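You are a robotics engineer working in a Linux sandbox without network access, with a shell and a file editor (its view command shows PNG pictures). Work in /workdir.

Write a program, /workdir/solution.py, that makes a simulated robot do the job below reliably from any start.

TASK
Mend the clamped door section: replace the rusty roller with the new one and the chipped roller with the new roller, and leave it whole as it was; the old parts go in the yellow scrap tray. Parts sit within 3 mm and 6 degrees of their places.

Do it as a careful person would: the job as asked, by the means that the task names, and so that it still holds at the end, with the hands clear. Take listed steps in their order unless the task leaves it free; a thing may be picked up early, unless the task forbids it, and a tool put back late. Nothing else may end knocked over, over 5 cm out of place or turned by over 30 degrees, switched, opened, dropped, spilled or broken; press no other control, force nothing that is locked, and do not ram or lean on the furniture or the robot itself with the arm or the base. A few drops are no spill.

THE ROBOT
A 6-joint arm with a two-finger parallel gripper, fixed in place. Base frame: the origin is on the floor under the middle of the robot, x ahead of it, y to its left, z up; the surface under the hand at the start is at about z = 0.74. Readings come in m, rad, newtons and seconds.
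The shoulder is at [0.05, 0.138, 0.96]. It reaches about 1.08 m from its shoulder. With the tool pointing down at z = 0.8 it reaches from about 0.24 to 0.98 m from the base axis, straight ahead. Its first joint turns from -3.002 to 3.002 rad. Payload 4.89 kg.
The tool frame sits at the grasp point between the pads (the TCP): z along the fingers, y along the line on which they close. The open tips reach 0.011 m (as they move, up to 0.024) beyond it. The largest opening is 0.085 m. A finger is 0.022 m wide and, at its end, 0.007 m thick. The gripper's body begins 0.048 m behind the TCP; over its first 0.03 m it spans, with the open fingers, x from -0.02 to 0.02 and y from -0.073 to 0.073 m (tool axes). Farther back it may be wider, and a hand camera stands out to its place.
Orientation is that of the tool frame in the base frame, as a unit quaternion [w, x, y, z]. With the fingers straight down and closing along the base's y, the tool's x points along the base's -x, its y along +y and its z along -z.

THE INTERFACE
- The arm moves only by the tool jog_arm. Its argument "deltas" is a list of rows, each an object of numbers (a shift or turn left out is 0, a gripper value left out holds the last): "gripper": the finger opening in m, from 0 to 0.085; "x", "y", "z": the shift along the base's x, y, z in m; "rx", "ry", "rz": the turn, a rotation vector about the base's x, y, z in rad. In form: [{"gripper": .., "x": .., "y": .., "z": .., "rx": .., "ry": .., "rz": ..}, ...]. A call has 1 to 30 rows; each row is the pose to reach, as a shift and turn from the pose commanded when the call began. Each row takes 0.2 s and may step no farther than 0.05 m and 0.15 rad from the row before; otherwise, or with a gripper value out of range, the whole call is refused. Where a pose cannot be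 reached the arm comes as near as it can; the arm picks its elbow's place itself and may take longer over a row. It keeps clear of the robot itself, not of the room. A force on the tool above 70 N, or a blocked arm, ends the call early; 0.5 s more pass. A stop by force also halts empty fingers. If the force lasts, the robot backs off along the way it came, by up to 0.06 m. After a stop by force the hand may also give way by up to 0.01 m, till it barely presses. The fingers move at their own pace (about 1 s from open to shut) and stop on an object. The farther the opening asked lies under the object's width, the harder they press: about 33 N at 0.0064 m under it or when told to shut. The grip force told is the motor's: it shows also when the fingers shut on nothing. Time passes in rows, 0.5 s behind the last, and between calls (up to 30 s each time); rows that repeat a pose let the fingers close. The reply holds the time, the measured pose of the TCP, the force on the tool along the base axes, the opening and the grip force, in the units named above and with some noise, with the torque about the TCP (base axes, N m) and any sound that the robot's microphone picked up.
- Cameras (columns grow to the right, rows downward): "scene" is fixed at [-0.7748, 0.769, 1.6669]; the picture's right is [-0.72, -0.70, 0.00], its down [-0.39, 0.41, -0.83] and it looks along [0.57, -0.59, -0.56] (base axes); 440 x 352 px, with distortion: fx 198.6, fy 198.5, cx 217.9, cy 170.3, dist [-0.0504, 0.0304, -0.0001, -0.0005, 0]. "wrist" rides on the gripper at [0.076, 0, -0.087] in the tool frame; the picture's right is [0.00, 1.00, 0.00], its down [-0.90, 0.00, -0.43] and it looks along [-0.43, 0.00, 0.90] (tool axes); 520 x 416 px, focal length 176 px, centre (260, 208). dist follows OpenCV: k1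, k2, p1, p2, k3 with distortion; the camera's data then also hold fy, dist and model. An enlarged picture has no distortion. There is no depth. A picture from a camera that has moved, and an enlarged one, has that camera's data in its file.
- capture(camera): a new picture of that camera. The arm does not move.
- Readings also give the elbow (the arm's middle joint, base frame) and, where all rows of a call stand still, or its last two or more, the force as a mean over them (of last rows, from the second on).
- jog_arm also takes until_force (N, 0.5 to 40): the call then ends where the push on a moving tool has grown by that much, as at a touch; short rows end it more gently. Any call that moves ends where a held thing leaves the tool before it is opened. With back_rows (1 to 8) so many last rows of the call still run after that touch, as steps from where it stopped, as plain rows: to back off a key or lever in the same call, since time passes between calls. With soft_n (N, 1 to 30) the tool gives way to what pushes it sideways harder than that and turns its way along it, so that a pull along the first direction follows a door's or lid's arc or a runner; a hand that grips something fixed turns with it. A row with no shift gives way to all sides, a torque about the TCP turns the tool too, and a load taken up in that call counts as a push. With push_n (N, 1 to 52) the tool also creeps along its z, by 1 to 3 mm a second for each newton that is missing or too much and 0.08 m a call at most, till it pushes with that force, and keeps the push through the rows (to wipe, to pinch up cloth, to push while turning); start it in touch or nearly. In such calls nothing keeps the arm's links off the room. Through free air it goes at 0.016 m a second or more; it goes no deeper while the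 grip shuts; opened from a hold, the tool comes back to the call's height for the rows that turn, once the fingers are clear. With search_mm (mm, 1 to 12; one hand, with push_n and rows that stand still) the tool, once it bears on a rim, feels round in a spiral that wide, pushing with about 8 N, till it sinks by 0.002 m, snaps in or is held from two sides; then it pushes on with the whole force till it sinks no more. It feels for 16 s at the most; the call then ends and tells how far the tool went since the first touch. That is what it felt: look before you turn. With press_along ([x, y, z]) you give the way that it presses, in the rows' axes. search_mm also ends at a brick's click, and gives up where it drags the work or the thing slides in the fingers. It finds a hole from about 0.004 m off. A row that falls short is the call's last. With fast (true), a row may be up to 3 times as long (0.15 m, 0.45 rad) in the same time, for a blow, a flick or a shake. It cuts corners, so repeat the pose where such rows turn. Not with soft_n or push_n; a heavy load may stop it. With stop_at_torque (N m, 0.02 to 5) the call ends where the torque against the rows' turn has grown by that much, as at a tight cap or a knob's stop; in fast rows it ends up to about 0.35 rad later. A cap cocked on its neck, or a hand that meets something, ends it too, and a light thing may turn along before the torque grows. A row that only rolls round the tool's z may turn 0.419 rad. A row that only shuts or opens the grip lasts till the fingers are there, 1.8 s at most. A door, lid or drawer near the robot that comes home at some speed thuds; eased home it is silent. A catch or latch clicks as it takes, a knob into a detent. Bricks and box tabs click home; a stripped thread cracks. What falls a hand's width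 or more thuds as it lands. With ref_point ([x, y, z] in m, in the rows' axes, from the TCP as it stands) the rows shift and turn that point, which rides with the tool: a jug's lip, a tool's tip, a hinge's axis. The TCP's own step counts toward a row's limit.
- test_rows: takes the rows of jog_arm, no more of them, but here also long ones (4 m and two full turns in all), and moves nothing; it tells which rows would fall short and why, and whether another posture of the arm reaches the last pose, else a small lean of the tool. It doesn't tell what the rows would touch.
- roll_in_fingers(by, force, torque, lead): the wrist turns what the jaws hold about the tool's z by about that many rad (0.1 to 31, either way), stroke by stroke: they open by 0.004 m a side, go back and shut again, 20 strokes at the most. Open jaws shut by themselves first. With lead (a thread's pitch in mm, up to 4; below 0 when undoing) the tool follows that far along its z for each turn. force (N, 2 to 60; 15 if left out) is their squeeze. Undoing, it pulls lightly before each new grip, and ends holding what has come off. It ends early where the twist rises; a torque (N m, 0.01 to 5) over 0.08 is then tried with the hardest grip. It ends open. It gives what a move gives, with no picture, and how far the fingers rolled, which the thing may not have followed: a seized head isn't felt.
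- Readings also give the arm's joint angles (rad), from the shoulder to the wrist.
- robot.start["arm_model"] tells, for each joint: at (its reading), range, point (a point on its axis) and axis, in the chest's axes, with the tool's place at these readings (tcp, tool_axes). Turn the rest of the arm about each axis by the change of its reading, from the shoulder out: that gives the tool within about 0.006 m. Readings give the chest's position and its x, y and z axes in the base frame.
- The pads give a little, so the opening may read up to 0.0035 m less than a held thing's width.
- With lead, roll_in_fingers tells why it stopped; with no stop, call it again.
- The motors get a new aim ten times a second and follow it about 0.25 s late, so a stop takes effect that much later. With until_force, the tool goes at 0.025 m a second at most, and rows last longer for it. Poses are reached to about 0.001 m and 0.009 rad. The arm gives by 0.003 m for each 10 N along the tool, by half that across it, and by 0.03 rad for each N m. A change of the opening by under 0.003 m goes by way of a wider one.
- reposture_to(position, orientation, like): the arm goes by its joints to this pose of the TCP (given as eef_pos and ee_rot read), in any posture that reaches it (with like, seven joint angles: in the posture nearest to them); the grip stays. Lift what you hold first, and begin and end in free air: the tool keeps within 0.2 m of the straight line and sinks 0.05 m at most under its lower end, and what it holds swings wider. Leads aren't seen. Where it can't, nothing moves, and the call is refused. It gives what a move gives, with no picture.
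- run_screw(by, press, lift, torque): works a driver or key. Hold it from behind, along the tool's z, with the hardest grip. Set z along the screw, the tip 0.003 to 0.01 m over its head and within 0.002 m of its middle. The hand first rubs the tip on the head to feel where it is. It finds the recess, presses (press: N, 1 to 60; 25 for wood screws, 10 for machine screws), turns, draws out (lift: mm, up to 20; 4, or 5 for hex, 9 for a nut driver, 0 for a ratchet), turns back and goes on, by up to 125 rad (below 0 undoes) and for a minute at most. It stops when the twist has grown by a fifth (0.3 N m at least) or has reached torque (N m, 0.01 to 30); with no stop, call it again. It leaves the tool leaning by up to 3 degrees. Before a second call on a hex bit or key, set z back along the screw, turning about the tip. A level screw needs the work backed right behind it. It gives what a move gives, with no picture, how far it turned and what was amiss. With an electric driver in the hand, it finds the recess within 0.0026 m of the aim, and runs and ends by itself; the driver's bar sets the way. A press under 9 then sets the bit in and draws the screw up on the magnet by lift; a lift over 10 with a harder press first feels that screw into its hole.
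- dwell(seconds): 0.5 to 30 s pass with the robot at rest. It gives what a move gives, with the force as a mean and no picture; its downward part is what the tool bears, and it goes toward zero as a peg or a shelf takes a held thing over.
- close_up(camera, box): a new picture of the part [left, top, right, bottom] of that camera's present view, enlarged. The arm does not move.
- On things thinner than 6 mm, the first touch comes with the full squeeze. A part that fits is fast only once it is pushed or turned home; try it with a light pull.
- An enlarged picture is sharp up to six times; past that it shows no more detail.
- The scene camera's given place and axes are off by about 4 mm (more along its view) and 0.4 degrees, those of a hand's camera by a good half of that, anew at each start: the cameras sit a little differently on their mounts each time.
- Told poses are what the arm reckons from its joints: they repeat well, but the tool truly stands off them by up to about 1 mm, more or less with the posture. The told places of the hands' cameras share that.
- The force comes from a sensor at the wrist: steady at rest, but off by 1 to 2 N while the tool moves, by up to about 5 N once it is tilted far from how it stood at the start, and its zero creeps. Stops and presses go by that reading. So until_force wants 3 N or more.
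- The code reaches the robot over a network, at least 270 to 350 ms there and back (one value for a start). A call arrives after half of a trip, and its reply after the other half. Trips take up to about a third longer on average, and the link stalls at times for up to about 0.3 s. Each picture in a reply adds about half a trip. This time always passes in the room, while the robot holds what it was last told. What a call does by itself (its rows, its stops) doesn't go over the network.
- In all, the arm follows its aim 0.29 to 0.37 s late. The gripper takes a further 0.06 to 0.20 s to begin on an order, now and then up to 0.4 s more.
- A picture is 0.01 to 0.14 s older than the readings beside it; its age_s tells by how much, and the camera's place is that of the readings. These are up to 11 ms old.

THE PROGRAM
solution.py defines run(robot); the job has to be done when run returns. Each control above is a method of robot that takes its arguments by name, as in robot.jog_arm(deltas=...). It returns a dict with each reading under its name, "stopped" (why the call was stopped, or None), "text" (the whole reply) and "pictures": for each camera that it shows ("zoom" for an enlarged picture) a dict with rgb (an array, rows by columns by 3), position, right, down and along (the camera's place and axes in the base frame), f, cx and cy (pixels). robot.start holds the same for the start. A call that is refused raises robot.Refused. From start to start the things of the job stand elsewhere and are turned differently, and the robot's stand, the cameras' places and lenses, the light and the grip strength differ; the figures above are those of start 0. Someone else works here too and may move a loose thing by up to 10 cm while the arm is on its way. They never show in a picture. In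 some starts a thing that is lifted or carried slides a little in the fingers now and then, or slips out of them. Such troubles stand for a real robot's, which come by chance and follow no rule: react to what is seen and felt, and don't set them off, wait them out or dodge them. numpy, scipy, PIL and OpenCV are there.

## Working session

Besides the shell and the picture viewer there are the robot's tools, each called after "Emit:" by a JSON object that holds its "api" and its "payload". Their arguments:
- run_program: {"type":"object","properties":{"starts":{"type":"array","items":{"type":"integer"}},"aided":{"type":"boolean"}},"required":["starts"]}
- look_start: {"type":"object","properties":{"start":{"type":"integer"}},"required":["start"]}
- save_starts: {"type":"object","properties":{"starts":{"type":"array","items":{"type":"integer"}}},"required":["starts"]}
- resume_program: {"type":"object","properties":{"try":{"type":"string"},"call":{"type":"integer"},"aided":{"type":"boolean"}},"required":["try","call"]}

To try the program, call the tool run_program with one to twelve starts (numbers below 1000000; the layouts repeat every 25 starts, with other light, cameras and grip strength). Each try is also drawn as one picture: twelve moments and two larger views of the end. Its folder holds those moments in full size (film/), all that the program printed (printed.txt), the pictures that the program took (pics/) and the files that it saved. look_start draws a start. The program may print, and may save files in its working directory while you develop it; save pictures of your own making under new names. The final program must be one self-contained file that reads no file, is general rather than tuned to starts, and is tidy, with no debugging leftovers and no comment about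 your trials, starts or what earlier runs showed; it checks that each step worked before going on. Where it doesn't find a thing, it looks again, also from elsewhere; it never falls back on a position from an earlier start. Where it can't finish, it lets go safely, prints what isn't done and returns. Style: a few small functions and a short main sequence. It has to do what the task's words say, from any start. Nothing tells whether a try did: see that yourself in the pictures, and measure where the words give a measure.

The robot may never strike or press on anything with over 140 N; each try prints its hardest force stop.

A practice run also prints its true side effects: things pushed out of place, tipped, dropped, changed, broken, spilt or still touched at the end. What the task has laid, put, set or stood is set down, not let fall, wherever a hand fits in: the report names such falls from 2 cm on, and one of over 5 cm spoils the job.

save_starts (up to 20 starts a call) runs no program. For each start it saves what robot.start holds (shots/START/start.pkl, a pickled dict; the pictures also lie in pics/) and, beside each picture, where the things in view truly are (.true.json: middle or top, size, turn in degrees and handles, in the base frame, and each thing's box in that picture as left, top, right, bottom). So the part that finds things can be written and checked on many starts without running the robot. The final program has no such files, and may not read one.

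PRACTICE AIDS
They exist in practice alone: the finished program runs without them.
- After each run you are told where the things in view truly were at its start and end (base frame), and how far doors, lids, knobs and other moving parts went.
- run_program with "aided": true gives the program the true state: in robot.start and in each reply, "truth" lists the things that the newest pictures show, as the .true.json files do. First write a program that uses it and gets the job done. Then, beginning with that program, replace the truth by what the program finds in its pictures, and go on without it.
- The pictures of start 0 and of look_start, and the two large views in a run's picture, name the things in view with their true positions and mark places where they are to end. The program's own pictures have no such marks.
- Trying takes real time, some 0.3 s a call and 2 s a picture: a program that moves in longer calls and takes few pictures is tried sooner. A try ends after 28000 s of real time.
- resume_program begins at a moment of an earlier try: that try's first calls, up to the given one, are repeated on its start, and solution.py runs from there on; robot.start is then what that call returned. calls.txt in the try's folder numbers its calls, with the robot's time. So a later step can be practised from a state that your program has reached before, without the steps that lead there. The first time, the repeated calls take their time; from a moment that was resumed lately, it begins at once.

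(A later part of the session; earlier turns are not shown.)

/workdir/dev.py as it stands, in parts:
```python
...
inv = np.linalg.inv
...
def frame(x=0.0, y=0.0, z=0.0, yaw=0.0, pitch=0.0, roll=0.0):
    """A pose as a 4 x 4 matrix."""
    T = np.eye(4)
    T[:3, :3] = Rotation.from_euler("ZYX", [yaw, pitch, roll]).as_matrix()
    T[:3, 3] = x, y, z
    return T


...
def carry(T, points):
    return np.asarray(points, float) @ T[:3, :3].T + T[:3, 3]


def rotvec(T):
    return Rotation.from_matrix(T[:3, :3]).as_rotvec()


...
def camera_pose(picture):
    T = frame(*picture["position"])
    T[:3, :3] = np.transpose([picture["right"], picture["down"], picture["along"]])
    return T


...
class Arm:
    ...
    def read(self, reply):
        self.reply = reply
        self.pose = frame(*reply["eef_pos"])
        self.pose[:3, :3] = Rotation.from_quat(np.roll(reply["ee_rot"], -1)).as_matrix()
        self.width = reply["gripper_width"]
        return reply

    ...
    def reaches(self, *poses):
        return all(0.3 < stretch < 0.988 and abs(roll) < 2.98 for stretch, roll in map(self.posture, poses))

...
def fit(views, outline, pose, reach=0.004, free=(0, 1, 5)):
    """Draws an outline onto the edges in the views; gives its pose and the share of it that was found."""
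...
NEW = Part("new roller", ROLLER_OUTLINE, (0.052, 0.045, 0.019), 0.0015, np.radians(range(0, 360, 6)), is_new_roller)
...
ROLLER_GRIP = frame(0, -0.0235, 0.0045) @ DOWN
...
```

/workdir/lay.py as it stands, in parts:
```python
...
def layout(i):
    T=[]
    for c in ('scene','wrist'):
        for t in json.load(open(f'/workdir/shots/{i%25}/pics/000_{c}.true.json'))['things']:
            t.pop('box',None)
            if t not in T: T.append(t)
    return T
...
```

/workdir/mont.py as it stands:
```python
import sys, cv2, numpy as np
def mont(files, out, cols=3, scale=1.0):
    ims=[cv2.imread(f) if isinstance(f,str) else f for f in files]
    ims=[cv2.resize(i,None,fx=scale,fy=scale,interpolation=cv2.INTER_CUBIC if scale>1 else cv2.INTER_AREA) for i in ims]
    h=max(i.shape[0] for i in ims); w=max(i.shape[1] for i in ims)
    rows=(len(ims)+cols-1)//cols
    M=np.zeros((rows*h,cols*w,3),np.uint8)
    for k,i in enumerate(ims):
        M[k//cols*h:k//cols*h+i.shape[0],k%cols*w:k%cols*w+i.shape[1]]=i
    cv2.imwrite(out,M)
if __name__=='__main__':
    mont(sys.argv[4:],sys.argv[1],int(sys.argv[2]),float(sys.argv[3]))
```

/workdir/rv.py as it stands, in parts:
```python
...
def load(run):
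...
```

View /workdir/start0/pics/000_wrist.png

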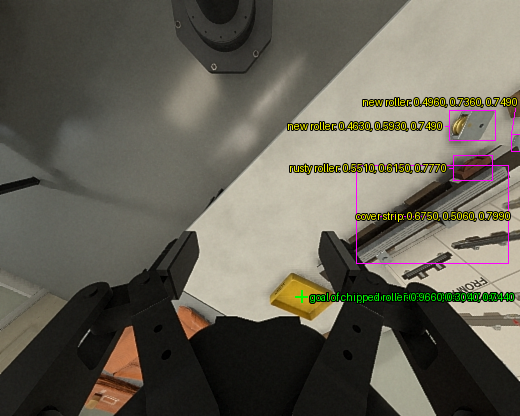

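```bash
cd /workdir && ls runs | tail -12 && cut -c1-170 runs/016_start114/log.txt | head -170
```

```text
012_start113
013_start113
014_start113
015_start113
016_start0
016_start114
016_start115
016_start116
016_start117
016_start118
016_start119
016_start135
> find_door
  #1 t3 jog 13 (0.2500 0.4348 1.1448 y-33.4) lean22 F(-0.7 0.5 0.5) w0.0851  {'out of reach, approached as far as the arm can': "row 12 (row 12: the arm would meet the ro
  #2 pic0
  #3 t8 jog 12 (0.6450 0.4080 1.0484 y-46.0) lean1 F(0.2 -0.4 0.6) w0.0851  
  #4 pic1
  < fit [(0.6393 0.4031 0.7920 y-45.1) 0.6841]
< find_door (0.0000 0.0000 0.7920 y0.0)
> locate (0.0000 0.0000 0.7920 y0.0) rivet block (-0.3250 -0.0600 0.7920 y0.0)
  #5 t11 jog 10 (-0.3254 -0.0600 1.0475 y-1.4) lean1 F(-0.1 0.5 0.5) w0.0851  
  #6 pic2
  < fit [(-0.3226 -0.0613 0.7700 y0.3) 0.9561]
  < fit [(-0.5106 -0.0667 0.7700 y23.6) 0.6393]
  < fit [(-0.1245 0.0507 0.7700 y3.2) 0.6380]
  < fit [(-0.4793 0.0114 0.7700 y0.6) 0.4515]
< locate [(-0.3226 -0.0613 0.7700 y0.3) .]
> calibrate (-0.3226 -0.0613 0.7700 y0.3)
  #7 t14 jog 6 (-0.3228 -0.0610 0.8686 y-0.5) lean0 F(0.0 -0.3 0.4) w0.0851  
  #8 pic3
  < fit [(-0.3227 -0.0602 0.7649 y0.3) 0.9500]
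  #9 t18 jog 13 (-0.3225 -0.0609 0.8695 y85.4) lean0 F(0.0 -0.3 0.0) w0.0851  
  #10 pic4
  < fit [(-0.3242 -0.0631 0.7646 y0.2) 0.9874]
  #11 t24 jog 22 (-0.3215 -0.0610 0.8330 y-71.8) lean0 F(-0.2 0.1 0.4) w0.0851  
  #12 t26 jog 3 (-0.3219 -0.0611 0.8290 y-86.1) lean0 F(-0.1 -0.1 0.1) w0.0851  
  #13 pic5
  < fit [(-0.3193 -0.0611 0.7647 y0.2) 0.9906]
  cal [-0.0012 -0.0006 -0.0054 -0.0034  0.0011  0.0007  0.0008 -0.001  -0.0025] 1.0741
< calibrate (-0.3218 -0.0624 0.7700 y0.2)
> measure_door (0.0000 0.0000 0.7920 y0.0)
  #14 t28 jog 3 (-0.3219 -0.0610 0.8918 y-86.1) lean0 F(0.3 -0.3 -0.4) w0.0851  
  #15 t32 jog 16 (-0.1796 0.0000 0.8918 y-0.1) lean0 F(-0.5 -0.4 0.4) w0.0851  
  #16 pic6 rusty r(-0.1620 -0.0127 0.7770 y0.1)t0 rusty r(-0.1620 -0.0268 0.7770 y45.1)tNone
  #17 t35 jog 10 (0.1798 -0.0001 0.8916 y-0.2) lean0 F(-0.4 -0.2 -0.1) w0.0851  
  #18 pic7 chipped(0.1675 -0.0120 0.7770 y0.1)t0 chipped(0.1682 -0.0254 0.7770 y45.1)tNone
  < fit [(0.0028 -0.0016 0.7920 y0.1) 0.8575]
  < fit [(0.0031 -0.0014 0.8060 y0.1) 0.9696]
< measure_door (0.0000 0.0000 0.7920 y-0.0)
> park_strip (0.0000 0.0000 0.7920 y-0.0)
  > free_place (0.0000 0.0000 0.7920 y-0.0) cover strip rel[0.    0.    0.012] [0 -0.2600] [0]
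    #19 t38 jog 9 (-0.0006 -0.1799 1.0339 y-0.3) lean0 F(0.1 -0.1 -0.1) w0.0851  
    #20 pic8
    room 0.0335 0.0015 187
  < free_place (-0.0000 -0.2300 0.7660 y-0.0)
  > take cover strip (0.0000 0.0000 0.8060 y-0.0) rel[0.    0.    0.012] 0.0240 0.0450
    #21 t43 jog 14 (-0.0003 0.0004 0.8533 y90.0) lean0 F(-0.1 -0.7 -0.2) w0.0452  
    #22 t44 jog 2 (0.0000 0.0002 0.8526 y89.9) lean0 F(0.1 0.0 0.3) w0.0452  
    #23 t48 jog 13 until_force=6 (0.0001 -0.0001 0.8178 y89.9) lean0 F(0.0 -0.4 0.6) w0.0452  
    #24 t50 jog 3 (0.0002 -0.0005 0.8180 y89.9) lean0 F(0.1 -2.5 0.6) w0.0239  
    #25 pic9 cover s(-0.0001 -0.0001 0.7990 y0.0)t0
  < take rel[-0.0001 -0.0005  0.012 ]
  #26 t53 jog 8 (0.0001 -0.0001 0.8379 y89.9) lean0 F(-0.1 -0.4 -1.0) w0.0239  heard: pop 
  > set_down (-0.0000 -0.2300 0.7660 y-0.0) 0.0450
    #27 t54 jog 2 (-0.0001 -0.0002 0.8470 y89.9) lean0 F(-0.4 -0.2 -1.0) w0.0239  
    #28 t57 jog 7 (-0.0001 -0.2304 0.8472 y90.0) lean0 F(0.1 -0.1 -0.9) w0.0239  
    #29 t58 jog 3 (-0.0001 -0.2301 0.7760 y90.0) lean0 F(-0.3 -0.6 -0.4) w0.0239  
    #30 pic10 cover s(-0.0006 -0.2299 0.7570 y0.0)t0
    #31 t62 jog 20 until_force=3 (0.0000 -0.2299 0.7660 y90.0) lean0 F(-0.4 -0.3 0.4) w0.0239 stopped in row 13: the force on the tool changed by as much  
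    #32 t65 jog 3 (-0.0001 -0.2299 0.7660 y90.0) lean0 F(-0.5 -0.1 0.4) w0.0452  
    #33 t66 jog 4 (0.0003 -0.2300 0.8521 y90.0) lean0 F(-0.1 -0.1 -0.3) w0.0452  
< park_strip (-0.0001 -0.2295 0.7540 y0.1)
> move_rivet (-0.1650 0.0000 0.8030 y-0.0) (-0.3027 -0.0602 0.7810 y0.1) 5
  > take rivet (-0.1650 0.0000 0.8030 y-0.0) rel[0.     0.     0.0155] 0.0140 0.0350
    #34 t71 jog 20 (-0.1649 -0.0000 0.8529 y0.3) lean0 F(0.2 -0.2 0.2) w0.0353  
    #35 t73 jog 2 (-0.1647 0.0001 0.8544 y0.3) lean0 F(-0.2 -0.5 0.2) w0.0353  
    #36 pic11 push ri(-0.1648 -0.0009 0.7840 y0.0)t0 rusty r(-0.1648 -0.0108 0.7770 y0.0)t0 rusty r(-0.1648 -0.0250 0.7770 y45.0)tNone
    < fit [(-0.1650 0.0002 0.8030 y-0.0) 0.8231]
    #37 t75 jog 2 (-0.1649 0.0004 0.8487 y-0.2) lean0 F(-0.1 0.1 0.2) w0.0353  
    #38 t78 jog 12 until_force=6 (-0.1648 0.0001 0.8187 y-0.2) lean0 F(0.1 -0.1 0.5) w0.0353  
    #39 t80 jog 3 (-0.1649 0.0001 0.8188 y-0.2) lean0 F(-1.3 0.3 -0.1) w0.0141  
    #40 pic12 new rol(-0.1557 0.0974 0.7490 y-154.0)t0 push ri(-0.1648 -0.0009 0.7840 y0.0)t0 rusty r(-0.1648 -0.0108 0.7770 y0.0)t0 rusty r(-0.1648 -0.0250 0.7770 y45.0)
  < take rel[-0.0001 -0.      0.0158]
  #41 t83 jog 9 (-0.1645 0.0003 0.8485 y-0.2) lean0 F(0.1 0.3 -0.8) w0.0141  heard: pop 
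  #42 t85 jog 2 (-0.1645 0.0004 0.8671 y-0.2) lean0 F(0.3 -0.4 -0.5) w0.0141  
  #43 t86 jog 5 (-0.3032 -0.0603 0.8670 y-0.2) lean0 F(-0.0 0.3 -0.2) w0.0141  
  #44 t88 jog 3 (-0.3034 -0.0601 0.8261 y-0.2) lean0 F(-0.0 0.3 0.1) w0.0141  
  #45 pic13 push ri(-0.3034 -0.0604 0.7920 y0.0)t0
  #46 t93 jog 20 until_force=5 (-0.3026 -0.0601 0.7968 y0.3) lean0 F(0.3 0.1 0.6) w0.0141 stopped in row 18: the force on the tool changed by as much  
  rivet off by [ 0.0002  0.0002 -0.    ]
  #47 t95 jog 3 (-0.3027 -0.0601 0.7968 y0.3) lean0 F(-0.2 -0.2 0.4) w0.0357  
< move_rivet (-0.1650 0.0002 0.8030 y0.0)
> scrap_roller (0.0000 0.0000 0.7920 y-0.0) (-0.1650 -0.0103 0.7870 y0.0)
  > locate (0.0000 0.0000 0.7920 y-0.0) scrap tray (0.3300 0.0000 0.7920 y-0.0)
    #48 t97 jog 4 (-0.3026 -0.0613 0.8917 y0.3) lean0 F(0.0 -0.1 -0.1) w0.0357  
    #49 t101 jog 18 (0.3304 -0.0005 1.0495 y-0.2) lean0 F(-0.1 -0.1 0.2) w0.0357  
    #50 pic14
    < fit [(0.3125 -0.1040 0.7700 y-2.5) 0.9392]
    < fit [(0.1655 -0.0950 0.7700 y-89.6) 0.6824]
    < fit [(0.1589 0.0135 0.7700 y-88.8) 0.3980]
    < fit [(0.3101 0.0462 0.7700 y-92.3) 0.3694]
    #51 t104 jog 4 (0.3129 -0.1042 1.0496 y-0.2) lean0 F(0.4 0.1 -0.1) w0.0357  
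    #52 pic15
    < fit [(0.3124 -0.1038 0.7700 y-2.5) 0.6896]
    < fit [(0.1815 -0.1225 0.7700 y-2.5) 0.3914]
    < fit [(0.4391 -0.1056 0.7700 y-2.3) 0.3255]
    < fit [(0.3114 0.0449 0.7700 y86.0) 0.3643]
  < locate [(0.3124 -0.1038 0.7700 y-2.5) .]
  room -0.0065 -0.0011 28
  #53 t108 jog 15 (-0.1654 -0.0339 0.8520 y-0.2) lean0 F(0.0 0.0 -0.2) w0.0703  
  #54 t110 jog 2 (-0.1652 -0.0339 0.8269 y-0.2) lean0 F(-0.2 -0.1 0.4) w0.0703  
  #55 pic16 rusty r(-0.1648 -0.0108 0.7770 y0.0)t0 rusty r(-0.1648 -0.0250 0.7770 y45.0)tNone
  #56 t114 jog 13 until_force=6 (-0.1650 -0.0339 0.7916 y-0.2) lean0 F(0.0 -0.3 0.1) w0.0703  
  #57 t116 jog 3 (-0.1650 -0.0339 0.7918 y0.1) lean0 F(-0.3 -0.0 0.1) w0.0521  
  #58 t120 jog 16 until_force=15 (-0.1643 -0.0783 0.7914 y0.1) lean0 F(-0.4 0.4 -0.1) w0.0521  
  #59 pic17 rusty r(-0.1641 -0.0554 0.7770 y0.0)t0 rusty r(-0.1648 -0.0688 0.7770 y45.0)tNone
  > set_down (0.3132 -0.0843 0.7675 y-92.5) 0.0640
    #60 t122 jog 3 (-0.1646 -0.0781 0.8471 y0.1) lean0 F(-0.1 -0.1 -1.4) w0.0521  
    #61 t126 jog 13 (0.3132 -0.0847 0.8468 y-2.3) lean0 F(-0.4 -0.1 -0.9) w0.0521  
    #62 t127 jog 3 (0.3127 -0.0844 0.7771 y-2.3) lean0 F(0.4 0.1 -0.5) w0.0521  
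    #63 pic18 rusty r(0.3139 -0.0621 0.7630 y-2.0)t0 yellow (0.3125 -0.1046 0.7440 y-3.0)tNone rusty r(0.3132 -0.0756 0.7630 y45.0)tNone yellow (0.3125 -0.1046 0.7550 y-3
    #64 t131 jog 19 until_force=3 (0.3132 -0.0844 0.7677 y-2.3) lean0 F(-0.1 0.2 0.2) w0.0521 stopped in row 12: the force on the tool changed by as much  
    #65 t133 jog 3 (0.3132 -0.0844 0.7677 y-2.3) lean0 F(-0.4 -0.0 0.2) w0.0642  
    #66 t135 jog 4 (0.3133 -0.0844 0.8523 y-2.3) lean0 F(-0.1 -0.2 0.0) w0.0642  
> stage_roller (0.0000 0.0000 0.7920 y-0.0) (-0.1650 -0.0103 0.7870 y0.0)
  > locate (0.0000 0.0000 0.7920 y-0.0) new roller (-0.2600 0.0900 0.7920 y-0.0)
    #67 t136 jog 2 (0.3132 -0.0843 0.8925 y-2.3) lean0 F(0.1 -0.2 -0.2) w0.0642  
    #68 t141 jog 17 (-0.2597 0.0899 1.0384 y-0.4) lean0 F(0.2 0.1 0.1) w0.0642  
    #69 pic19
    < fit [(-0.1558 0.0986 0.7590 y-153.6) 0.9959]
    < fit [(-0.2721 0.1481 0.7590 y-82.5) 0.9888]
    < fit [(-0.0941 0.0676 0.7590 y90.4) 0.7221]
    < fit [(-0.0677 0.0522 0.7590 y94.1) 0.6613]
    #70 t144 jog 2 (-0.2716 0.1204 1.0373 y0.0) lean6 F(-0.5 -0.4 0.5) w0.0642  
    #71 pic20
    < fit [(-0.1557 0.0987 0.7590 y-153.6) 0.9966]
    < fit [(-0.2718 0.1481 0.7590 y-82.3) 0.9925]
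    < fit [(-0.1053 0.0581 0.7590 y-9.4) 0.6416]
    < fit [(-0.0715 0.2858 0.7590 y149.3) 0.5655]
  < locate [(-0.2718 0.1481 0.7590 y-82.3) .]
  room 0.0060 0.0021 113
  > free_place (0.0000 0.0000 0.7920 y-0.0) new roller rel[ 0.     -0.026   0.0033] [-0.1650 -0.1200] [0 -0.8000 0.8000 -1.6000 1.6000]
    #72 t150 jog 10 (-0.0823 -0.1801 1.0386 y0.1) lean0 F(-0.0 0.1 0.0) w0.0642  
    #73 pic21
    room 0.0341 0.0009 849
  < free_place (-0.1500 -0.1360 0.7623 y90.0)
  #74 t155 jog 15 (-0.2983 0.1443 0.9222 y97.6) lean0 F(-0.1 -0.2 0.1) w0.0665  
  > take new roller (-0.2718 0.1481 0.7590 y-82.3) rel[ 0.     -0.026   0.0033] 0.0530 0.0660
    #75 t157 jog 3 (-0.2976 0.1454 0.8521 y97.6) lean0 F(0.0 0.0 0.5) w0.0665  
    #76 t158 jog 3 (-0.2975 0.1449 0.7971 y97.6) lean0 F(-0.2 -0.2 0.1) w0.0665  
    #77 pic22 new rol(-0.2717 0.1468 0.7490 y-82.0)t0 new rol(-0.2851 0.1461 0.7490 y45.0)tNone
    < fit [(-0.2713 0.1481 0.7590 y-82.3) 0.9105]
    #78 t160 jog 2 (-0.2976 0.1452 0.7929 y97.6) lean0 F(-0.1 -0.1 0.2) w0.0665  
    #79 t164 jog 12 until_force=6 (-0.2971 0.1448 0.7621 y97.6) lean0 F(-0.3 -0.3 0.2) w0.0665  
    #80 t166 jog 3 (-0.2971 0.1447 0.7622 y97.6) lean0 F(-0.3 -0.1 0.2) w0.0521  
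    #81 pic23 new rol(-0.2717 0.1482 0.7490 y-83.0)t0 new rol(-0.2851 0.1461 0.7490 y45.0)tNone
  < take rel[ 0.0261 -0.      0.0032]
  > set_down (-0.1500 -0.1360 0.7623 y90.0) 0.0660
    #82 t168 jog 4 (-0.2972 0.1447 0.8469 y97.6) lean0 F(-0.1 0.2 -1.4) w0.0521  
    #83 t173 jog 22 (-0.2112 -0.0176 0.8476 y-62.8) lean0 F(-0.2 0.1 -1.4) w0.0521  
    #84 t177 jog 17 (-0.1495 -0.1358 0.8475 y-179.9) lean0 F(-0.3 -0.1 -1.2) w0.0521  
    #85 t179 jog 3 (-0.1502 -0.1361 0.7724 y-179.8) lean0 F(-0.2 -0.2 -0.6) w0.0521  
    #86 pic24 new rol(-0.1499 -0.1105 0.7590 y0.0)t0 new rol(-0.1506 -0.1240 0.7590 y45.0)tNone
    #87 t183 jog 20 until_force=3 (-0.1503 -0.1363 0.7624 y-179.8) lean0 F(-0.1 -0.1 0.5) w0.0521 stopped in row 13: the force on the tool changed by as much  
    #88 t185 jog 3 (-0.1503 -0.1363 0.7624 y-179.8) lean0 F(-0.1 -0.0 0.4) w0.0665  
    #89 t186 jog 4 (-0.1500 -0.1362 0.8516 y-179.8) lean0 F(-0.1 -0.5 -0.3) w0.0665  
< stage_roller (-0.1500 -0.1099 0.7590 y0.1)
> insert_roller (0.0000 0.0000 0.7920 y-0.0) (-0.1500 -0.1099 0.7590 y0.1) (-0.1650 -0.0103 0.7870 y0.0)
  > take new roller (-0.1500 -0.1099 0.7590 y0.1) rel[ 0.     -0.0235  0.0045] 0.0520 0.0660
    #90 t192 jog 22 (-0.1502 -0.1338 0.8521 y-21.5) lean0 F(0.0 -0.7 0.3) w0.0665  
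    #91 t194 jog 4 (-0.1503 -0.1339 0.8520 y-0.0) lean0 F(0.1 -0.1 -0.5) w0.0665  
    #92 t195 jog 3 (-0.1500 -0.1331 0.7979 y-0.2) lean0 F(-0.4 -0.6 0.3) w0.0665  
    #93 pic25 new rol(-0.1499 -0.1105 0.7490 y0.0)t0 new rol(-0.1506 -0.1240 0.7490 y45.0)tNone
    < fit [(-0.1499 -0.1100 0.7590 y-0.1) 0.9584]
    #94 t197 jog 2 (-0.1498 -0.1332 0.7943 y-0.2) lean0 F(-0.1 -0.2 0.2) w0.0665  
    #95 t200 jog 12 until_force=6 (-0.1499 -0.1337 0.7638 y-0.1) lean0 F(-0.1 -0.4 0.1) w0.0665  
    #96 t202 jog 3 (-0.1500 -0.1338 0.7640 y-0.1) lean0 F(-0.1 -0.1 0.4) w0.0521  
    #97 pic26 new rol(-0.1499 -0.1105 0.7490 y0.0)t0 new rol(-0.1499 -0.1232 0.7490 y45.0)tNone
  < take rel[-0.0238 -0.      0.005 ]
  #98 t204 jog 2 (-0.1500 -0.1341 0.7964 y-0.1) lean0 F(-0.1 -0.2 -1.4) w0.0521  
  #99 t206 jog 3 (-0.1646 -0.0745 0.7965 y-0.1) lean0 F(0.0 -0.3 -1.2) w0.0521  
  #100 t207 jog 2 (-0.1647 -0.0734 0.7922 y-0.1) lean0 F(-0.1 -0.4 -1.1) w0.0521  
```

```bash
cd /workdir && python3 rv.py 016_start114 1 8 10 13 15 18 19 26 27 && grep -n "left the tool" -B6 -A6 runs/016_start0/log.txt | cut -c1-220; cat runs/016_start114/printed.txt | head; ls runs/016_start114
```

```text
351-    #190 t393 jog 2 (-0.2120 -0.0881 0.7920 y-136.7) lean0 F(0.6 -0.1 0.4) w0.0665  
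352-    #191 t396 jog 11 until_force=6 (-0.2121 -0.0874 0.7626 y-136.7) lean0 F(-0.1 0.3 0.2) w0.0665  
353-    #192 t398 jog 3 (-0.2125 -0.0874 0.7629 y-136.6) lean0 F(0.1 -0.1 0.2) w0.0520  
354-    #193 pic55 new rol(-0.2123 -0.0878 0.7490 y43.0)t0 new rol(-0.1649 -0.0093 0.7770 y-0.0)t0 new rol(-0.2031 -0.0970 0.7490 y45.0)tNone
355-  < take rel[-0.0003  0.      0.0039]
356-  > set_down (0.1500 -0.1300 0.7623 y90.0) 0.0660
357:    #194 t401 jog 4 (-0.2127 -0.0874 0.8467 y-136.8) lean0 F(-0.1 0.3 0.0) w0.0000 stopped in row 4: the held thing left the tool; the commande 
358:  ! set_down Miss('stopped in row 4: the held thing left the tool; the commanded pose is now the measured one')
359:! stage_roller Miss('stopped in row 4: the held thing left the tool; the commanded pose is now the measured one')
360-Traceback (most recent call last):
361-  File "solution.py", line 699, in run
362-    try: _run(_Proxy(robot))
363-         ~~~~^^^^^^^^^^^^^^^
364-  File "solution.py", line 641, in run
365-    insert_roller(arm, door, stage_roller(arm, door, pocket), pocket)
--
381-    ~~~~~~~~^^^^^^^^
382-  File "solution.py", line 169, in rise
383-    self.go(frame(z=z - self.aim[2, 3]) @ self.aim)
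384-    ~~~~~~~^^^^^^^^^^^^^^^^^^^^^^^^^^^^^^^^^^^^^^^^
385-  File "solution.py", line 157, in go
386-    raise Miss(stopped)
387:<run_path>.Miss: stopped in row 4: the held thing left the tool; the commanded pose is now the measured one
388-
calls.txt
film
film.png
log.txt
pics
pics.pkl
printed.txt
room139.png
room158.png
room160.png
room20.png
room52.png
room71.png
room73.png
solution.py
```

View /workdir/v/m.png

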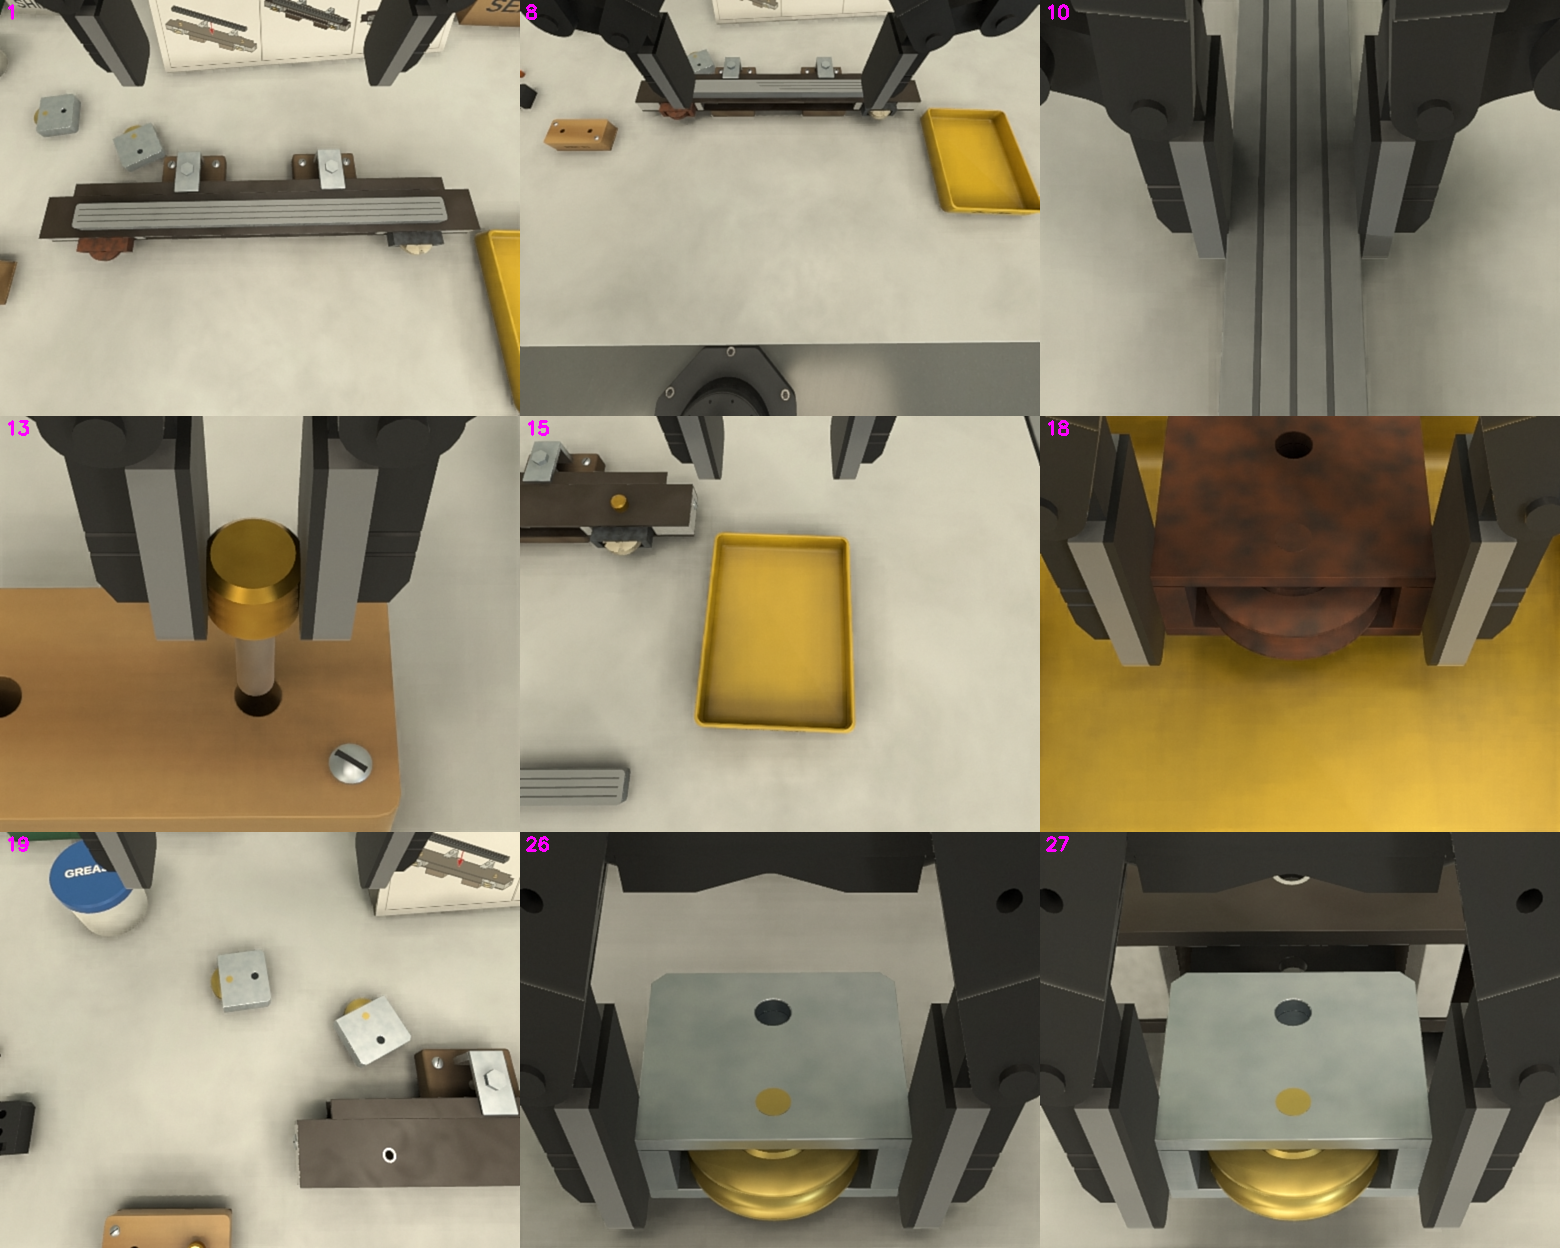

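```bash
cd /workdir && grep -h "heard" runs/016_start*/log.txt | sed -E 's/.*(until_force=[0-9]+).*(heard.*)/\1 \2/; s/.*jog [0-9]+ \(.*(heard.*)/plain \1/' | sort | uniq -c
grep -h -c "until_force=20" runs/016_start*/log.txt | tr '\n' ' '
cat > t8.py <<'E'
from rv import *
import pickle,lay
class R: pass
for run in ('016_start114','016_start119','016_start118','016_start0'):
    d=load(run); n=int(run.split('start')[1])
    r=R(); r.start=pickle.load(open(f'shots/{n%25}/start.pkl','rb')); arm=Arm(r)
    L=open(f'runs/{run}/log.txt').read().split('> insert_roller')[1:]
    for l in L:
        ks=[int(x) for x in re.findall(r' pic(\d+)',l)[:3]]
        if len(ks)<3: continue
        H=[]
        for k in ks[1:]:
            v=d['views'][k]; T=camera_pose(v.picture)@inv(arm.mount)
            P,s=fit([v],NEW.outline,T@inv(ROLLER_GRIP),0.003,(0,1,2,3,5)); H.append((inv(T)@P,s))
        E=inv(H[0][0])@H[1][0]; A=ROLLER_GRIP@H[0][0]
        print(run,ks,'share %.2f %.2f'%(H[0][1],H[1][1]),'diff',np.round(E[:3,3]*1000,2),np.round(np.degrees(rotvec(E)),2),'abs',np.round(A[:3,3]*1000,1),np.round(np.degrees(rotvec(A)),1))
for i in range(25):
    r=R(); r.start=pickle.load(open(f'shots/{i}/start.pkl','rb')); arm=Arm(r)
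    c,y=lay.frame(i); 
    t=[t for t in lay.layout(i) if t['name'].startswith('yellow') and 'yaw' in t]
    if not t: print(i,'none'); continue
    t=t[0]; p=t.get('centre',t.get('top')); az=np.arctan2(c[1],c[0])-np.pi/2
    y=(y-az+np.pi/2)%np.pi-np.pi/2+az
    ty=(np.radians(t['yaw'])-y+np.pi/4)%(np.pi/2)-np.pi/4
    tray=frame(p[0],p[1],0.77,y+ty); D=frame(*c,0.792,y)
    ls=[next((round(l,2) for l in np.arange(0,0.9,0.05) if arm.reaches(*[frame(z=z)@tray@frame(0,yy+0.006,-0.007+0.012*l,roll=l)@ROLLER_GRIP for z in (0,0.09)])),None) for yy in (-0.037,0.037)]
    print(i,np.round(carry(inv(D),tray[:3,3])[:2],3),round(np.degrees(ty)),t['size'],ls)
E
python3 t8.py
```

```text
     18 plain heard: pop 
     10 until_force=20 heard: snap 
1 4 0 0 0 4 4 0 016_start114 [25, 26, 27] share 0.96 0.98 diff [ 0.02 -0.19  0.3 ] [0.16 0.   0.09] abs [ 0.1 -0.6 -1.3] [0.6 0.  0.2]
016_start114 [45, 46, 47] share 0.93 0.99 diff [-0.01 -0.08  0.2 ] [0.15 0.   0.03] abs [ 0.2 -1.4 -0.6] [ 0.4  0.  -0.3]
016_start119 [26, 27, 28] share 0.96 0.97 diff [ 0.08 -0.61  0.44] [0.54 0.   0.13] abs [ 0.1 -0.2 -0.8] [ 0.  -0.  -0.2]
016_start119 [47, 48, 49] share 0.95 0.97 diff [-0.01 -0.29  0.2 ] [0.5  0.   0.01] abs [ 0.2 -0.6 -0.3] [ 0.4  0.  -0.7]
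016_start118 [25, 26, 27] share 0.97 0.99 diff [ 0.01 -0.19  0.27] [-0.09 -0.   -0.06] abs [-0.5 -0.3 -0.4] [0.5 0.  0.3]
016_start118 [45, 46, 47] share 0.97 0.99 diff [-0.03  0.01  0.08] [ 0.1  -0.   -0.09] abs [-0.5  0.2 -0.2] [0.3 0.  0.3]
016_start0 [34, 35, 36] share 0.94 0.99 diff [-0.02  0.03  0.07] [ 0.01 -0.   -0.13] abs [ 0.   0.1 -0.1] [ 0.4 -0.   0.2]
0 [0.349 0.063] 14 [0.12, 0.16] [np.float64(0.1), np.float64(0.35)]
1 [0.317 0.112] -5 [0.12, 0.16] [np.float64(0.05), np.float64(0.4)]
2 [ 0.325 -0.051] -28 [0.12, 0.16] [np.float64(0.0), np.float64(0.0)]
3 [ 0.309 -0.086] 28 [0.12, 0.16] [np.float64(0.0), np.float64(0.0)]
4 [ 0.308 -0.028] -5 [0.12, 0.16] [np.float64(0.0), np.float64(0.0)]
5 [0.351 0.065] 39 [0.12, 0.16] [np.float64(0.0), np.float64(0.0)]
6 [0.319 0.049] 0 [0.12, 0.16] [np.float64(0.0), np.float64(0.0)]
7 [ 0.317 -0.009] -9 [0.12, 0.16] [np.float64(0.0), np.float64(0.2)]
8 [0.337 0.12 ] 11 [0.12, 0.16] [np.float64(0.3), np.float64(0.65)]
9 [ 0.376 -0.031] -20 [0.12, 0.16] [np.float64(0.0), np.float64(0.0)]
10 [ 0.355 -0.01 ] 5 [0.12, 0.16] [np.float64(0.0), np.float64(0.0)]
11 [ 0.353 -0.07 ] -25 [0.12, 0.16] [np.float64(0.0), np.float64(0.0)]
12 [0.306 0.008] 4 [0.12, 0.16] [np.float64(0.0), np.float64(0.0)]
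13 [0.325 0.065] 2 [0.12, 0.16] [np.float64(0.0), np.float64(0.0)]
14 [ 0.313 -0.105] -3 [0.12, 0.16] [np.float64(0.0), np.float64(0.0)]
15 [ 0.344 -0.091] 12 [0.12, 0.16] [np.float64(0.0), np.float64(0.0)]
16 [0.369 0.083] 20 [0.12, 0.16] [np.float64(0.0), np.float64(0.0)]
17 [0.347 0.035] 0 [0.12, 0.16] [np.float64(0.0), np.float64(0.0)]
18 [0.386 0.042] 23 [0.12, 0.16] [np.float64(0.0), np.float64(0.25)]
19 [0.284 0.129] -7 [0.12, 0.16] [np.float64(0.0), np.float64(0.15)]
20 [0.292 0.11 ] 1 [0.12, 0.16] [np.float64(0.05), np.float64(0.35)]
21 [ 0.359 -0.013] -18 [0.12, 0.16] [np.float64(0.0), np.float64(0.0)]
22 [0.347 0.111] -32 [0.12, 0.16] [np.float64(0.25), np.float64(0.7)]
23 [0.347 0.046] 37 [0.12, 0.16] [np.float64(0.15), np.float64(0.4)]
24 [ 0.327 -0.004] 7 [0.12, 0.16] [np.float64(0.05), np.float64(0.35)]
```

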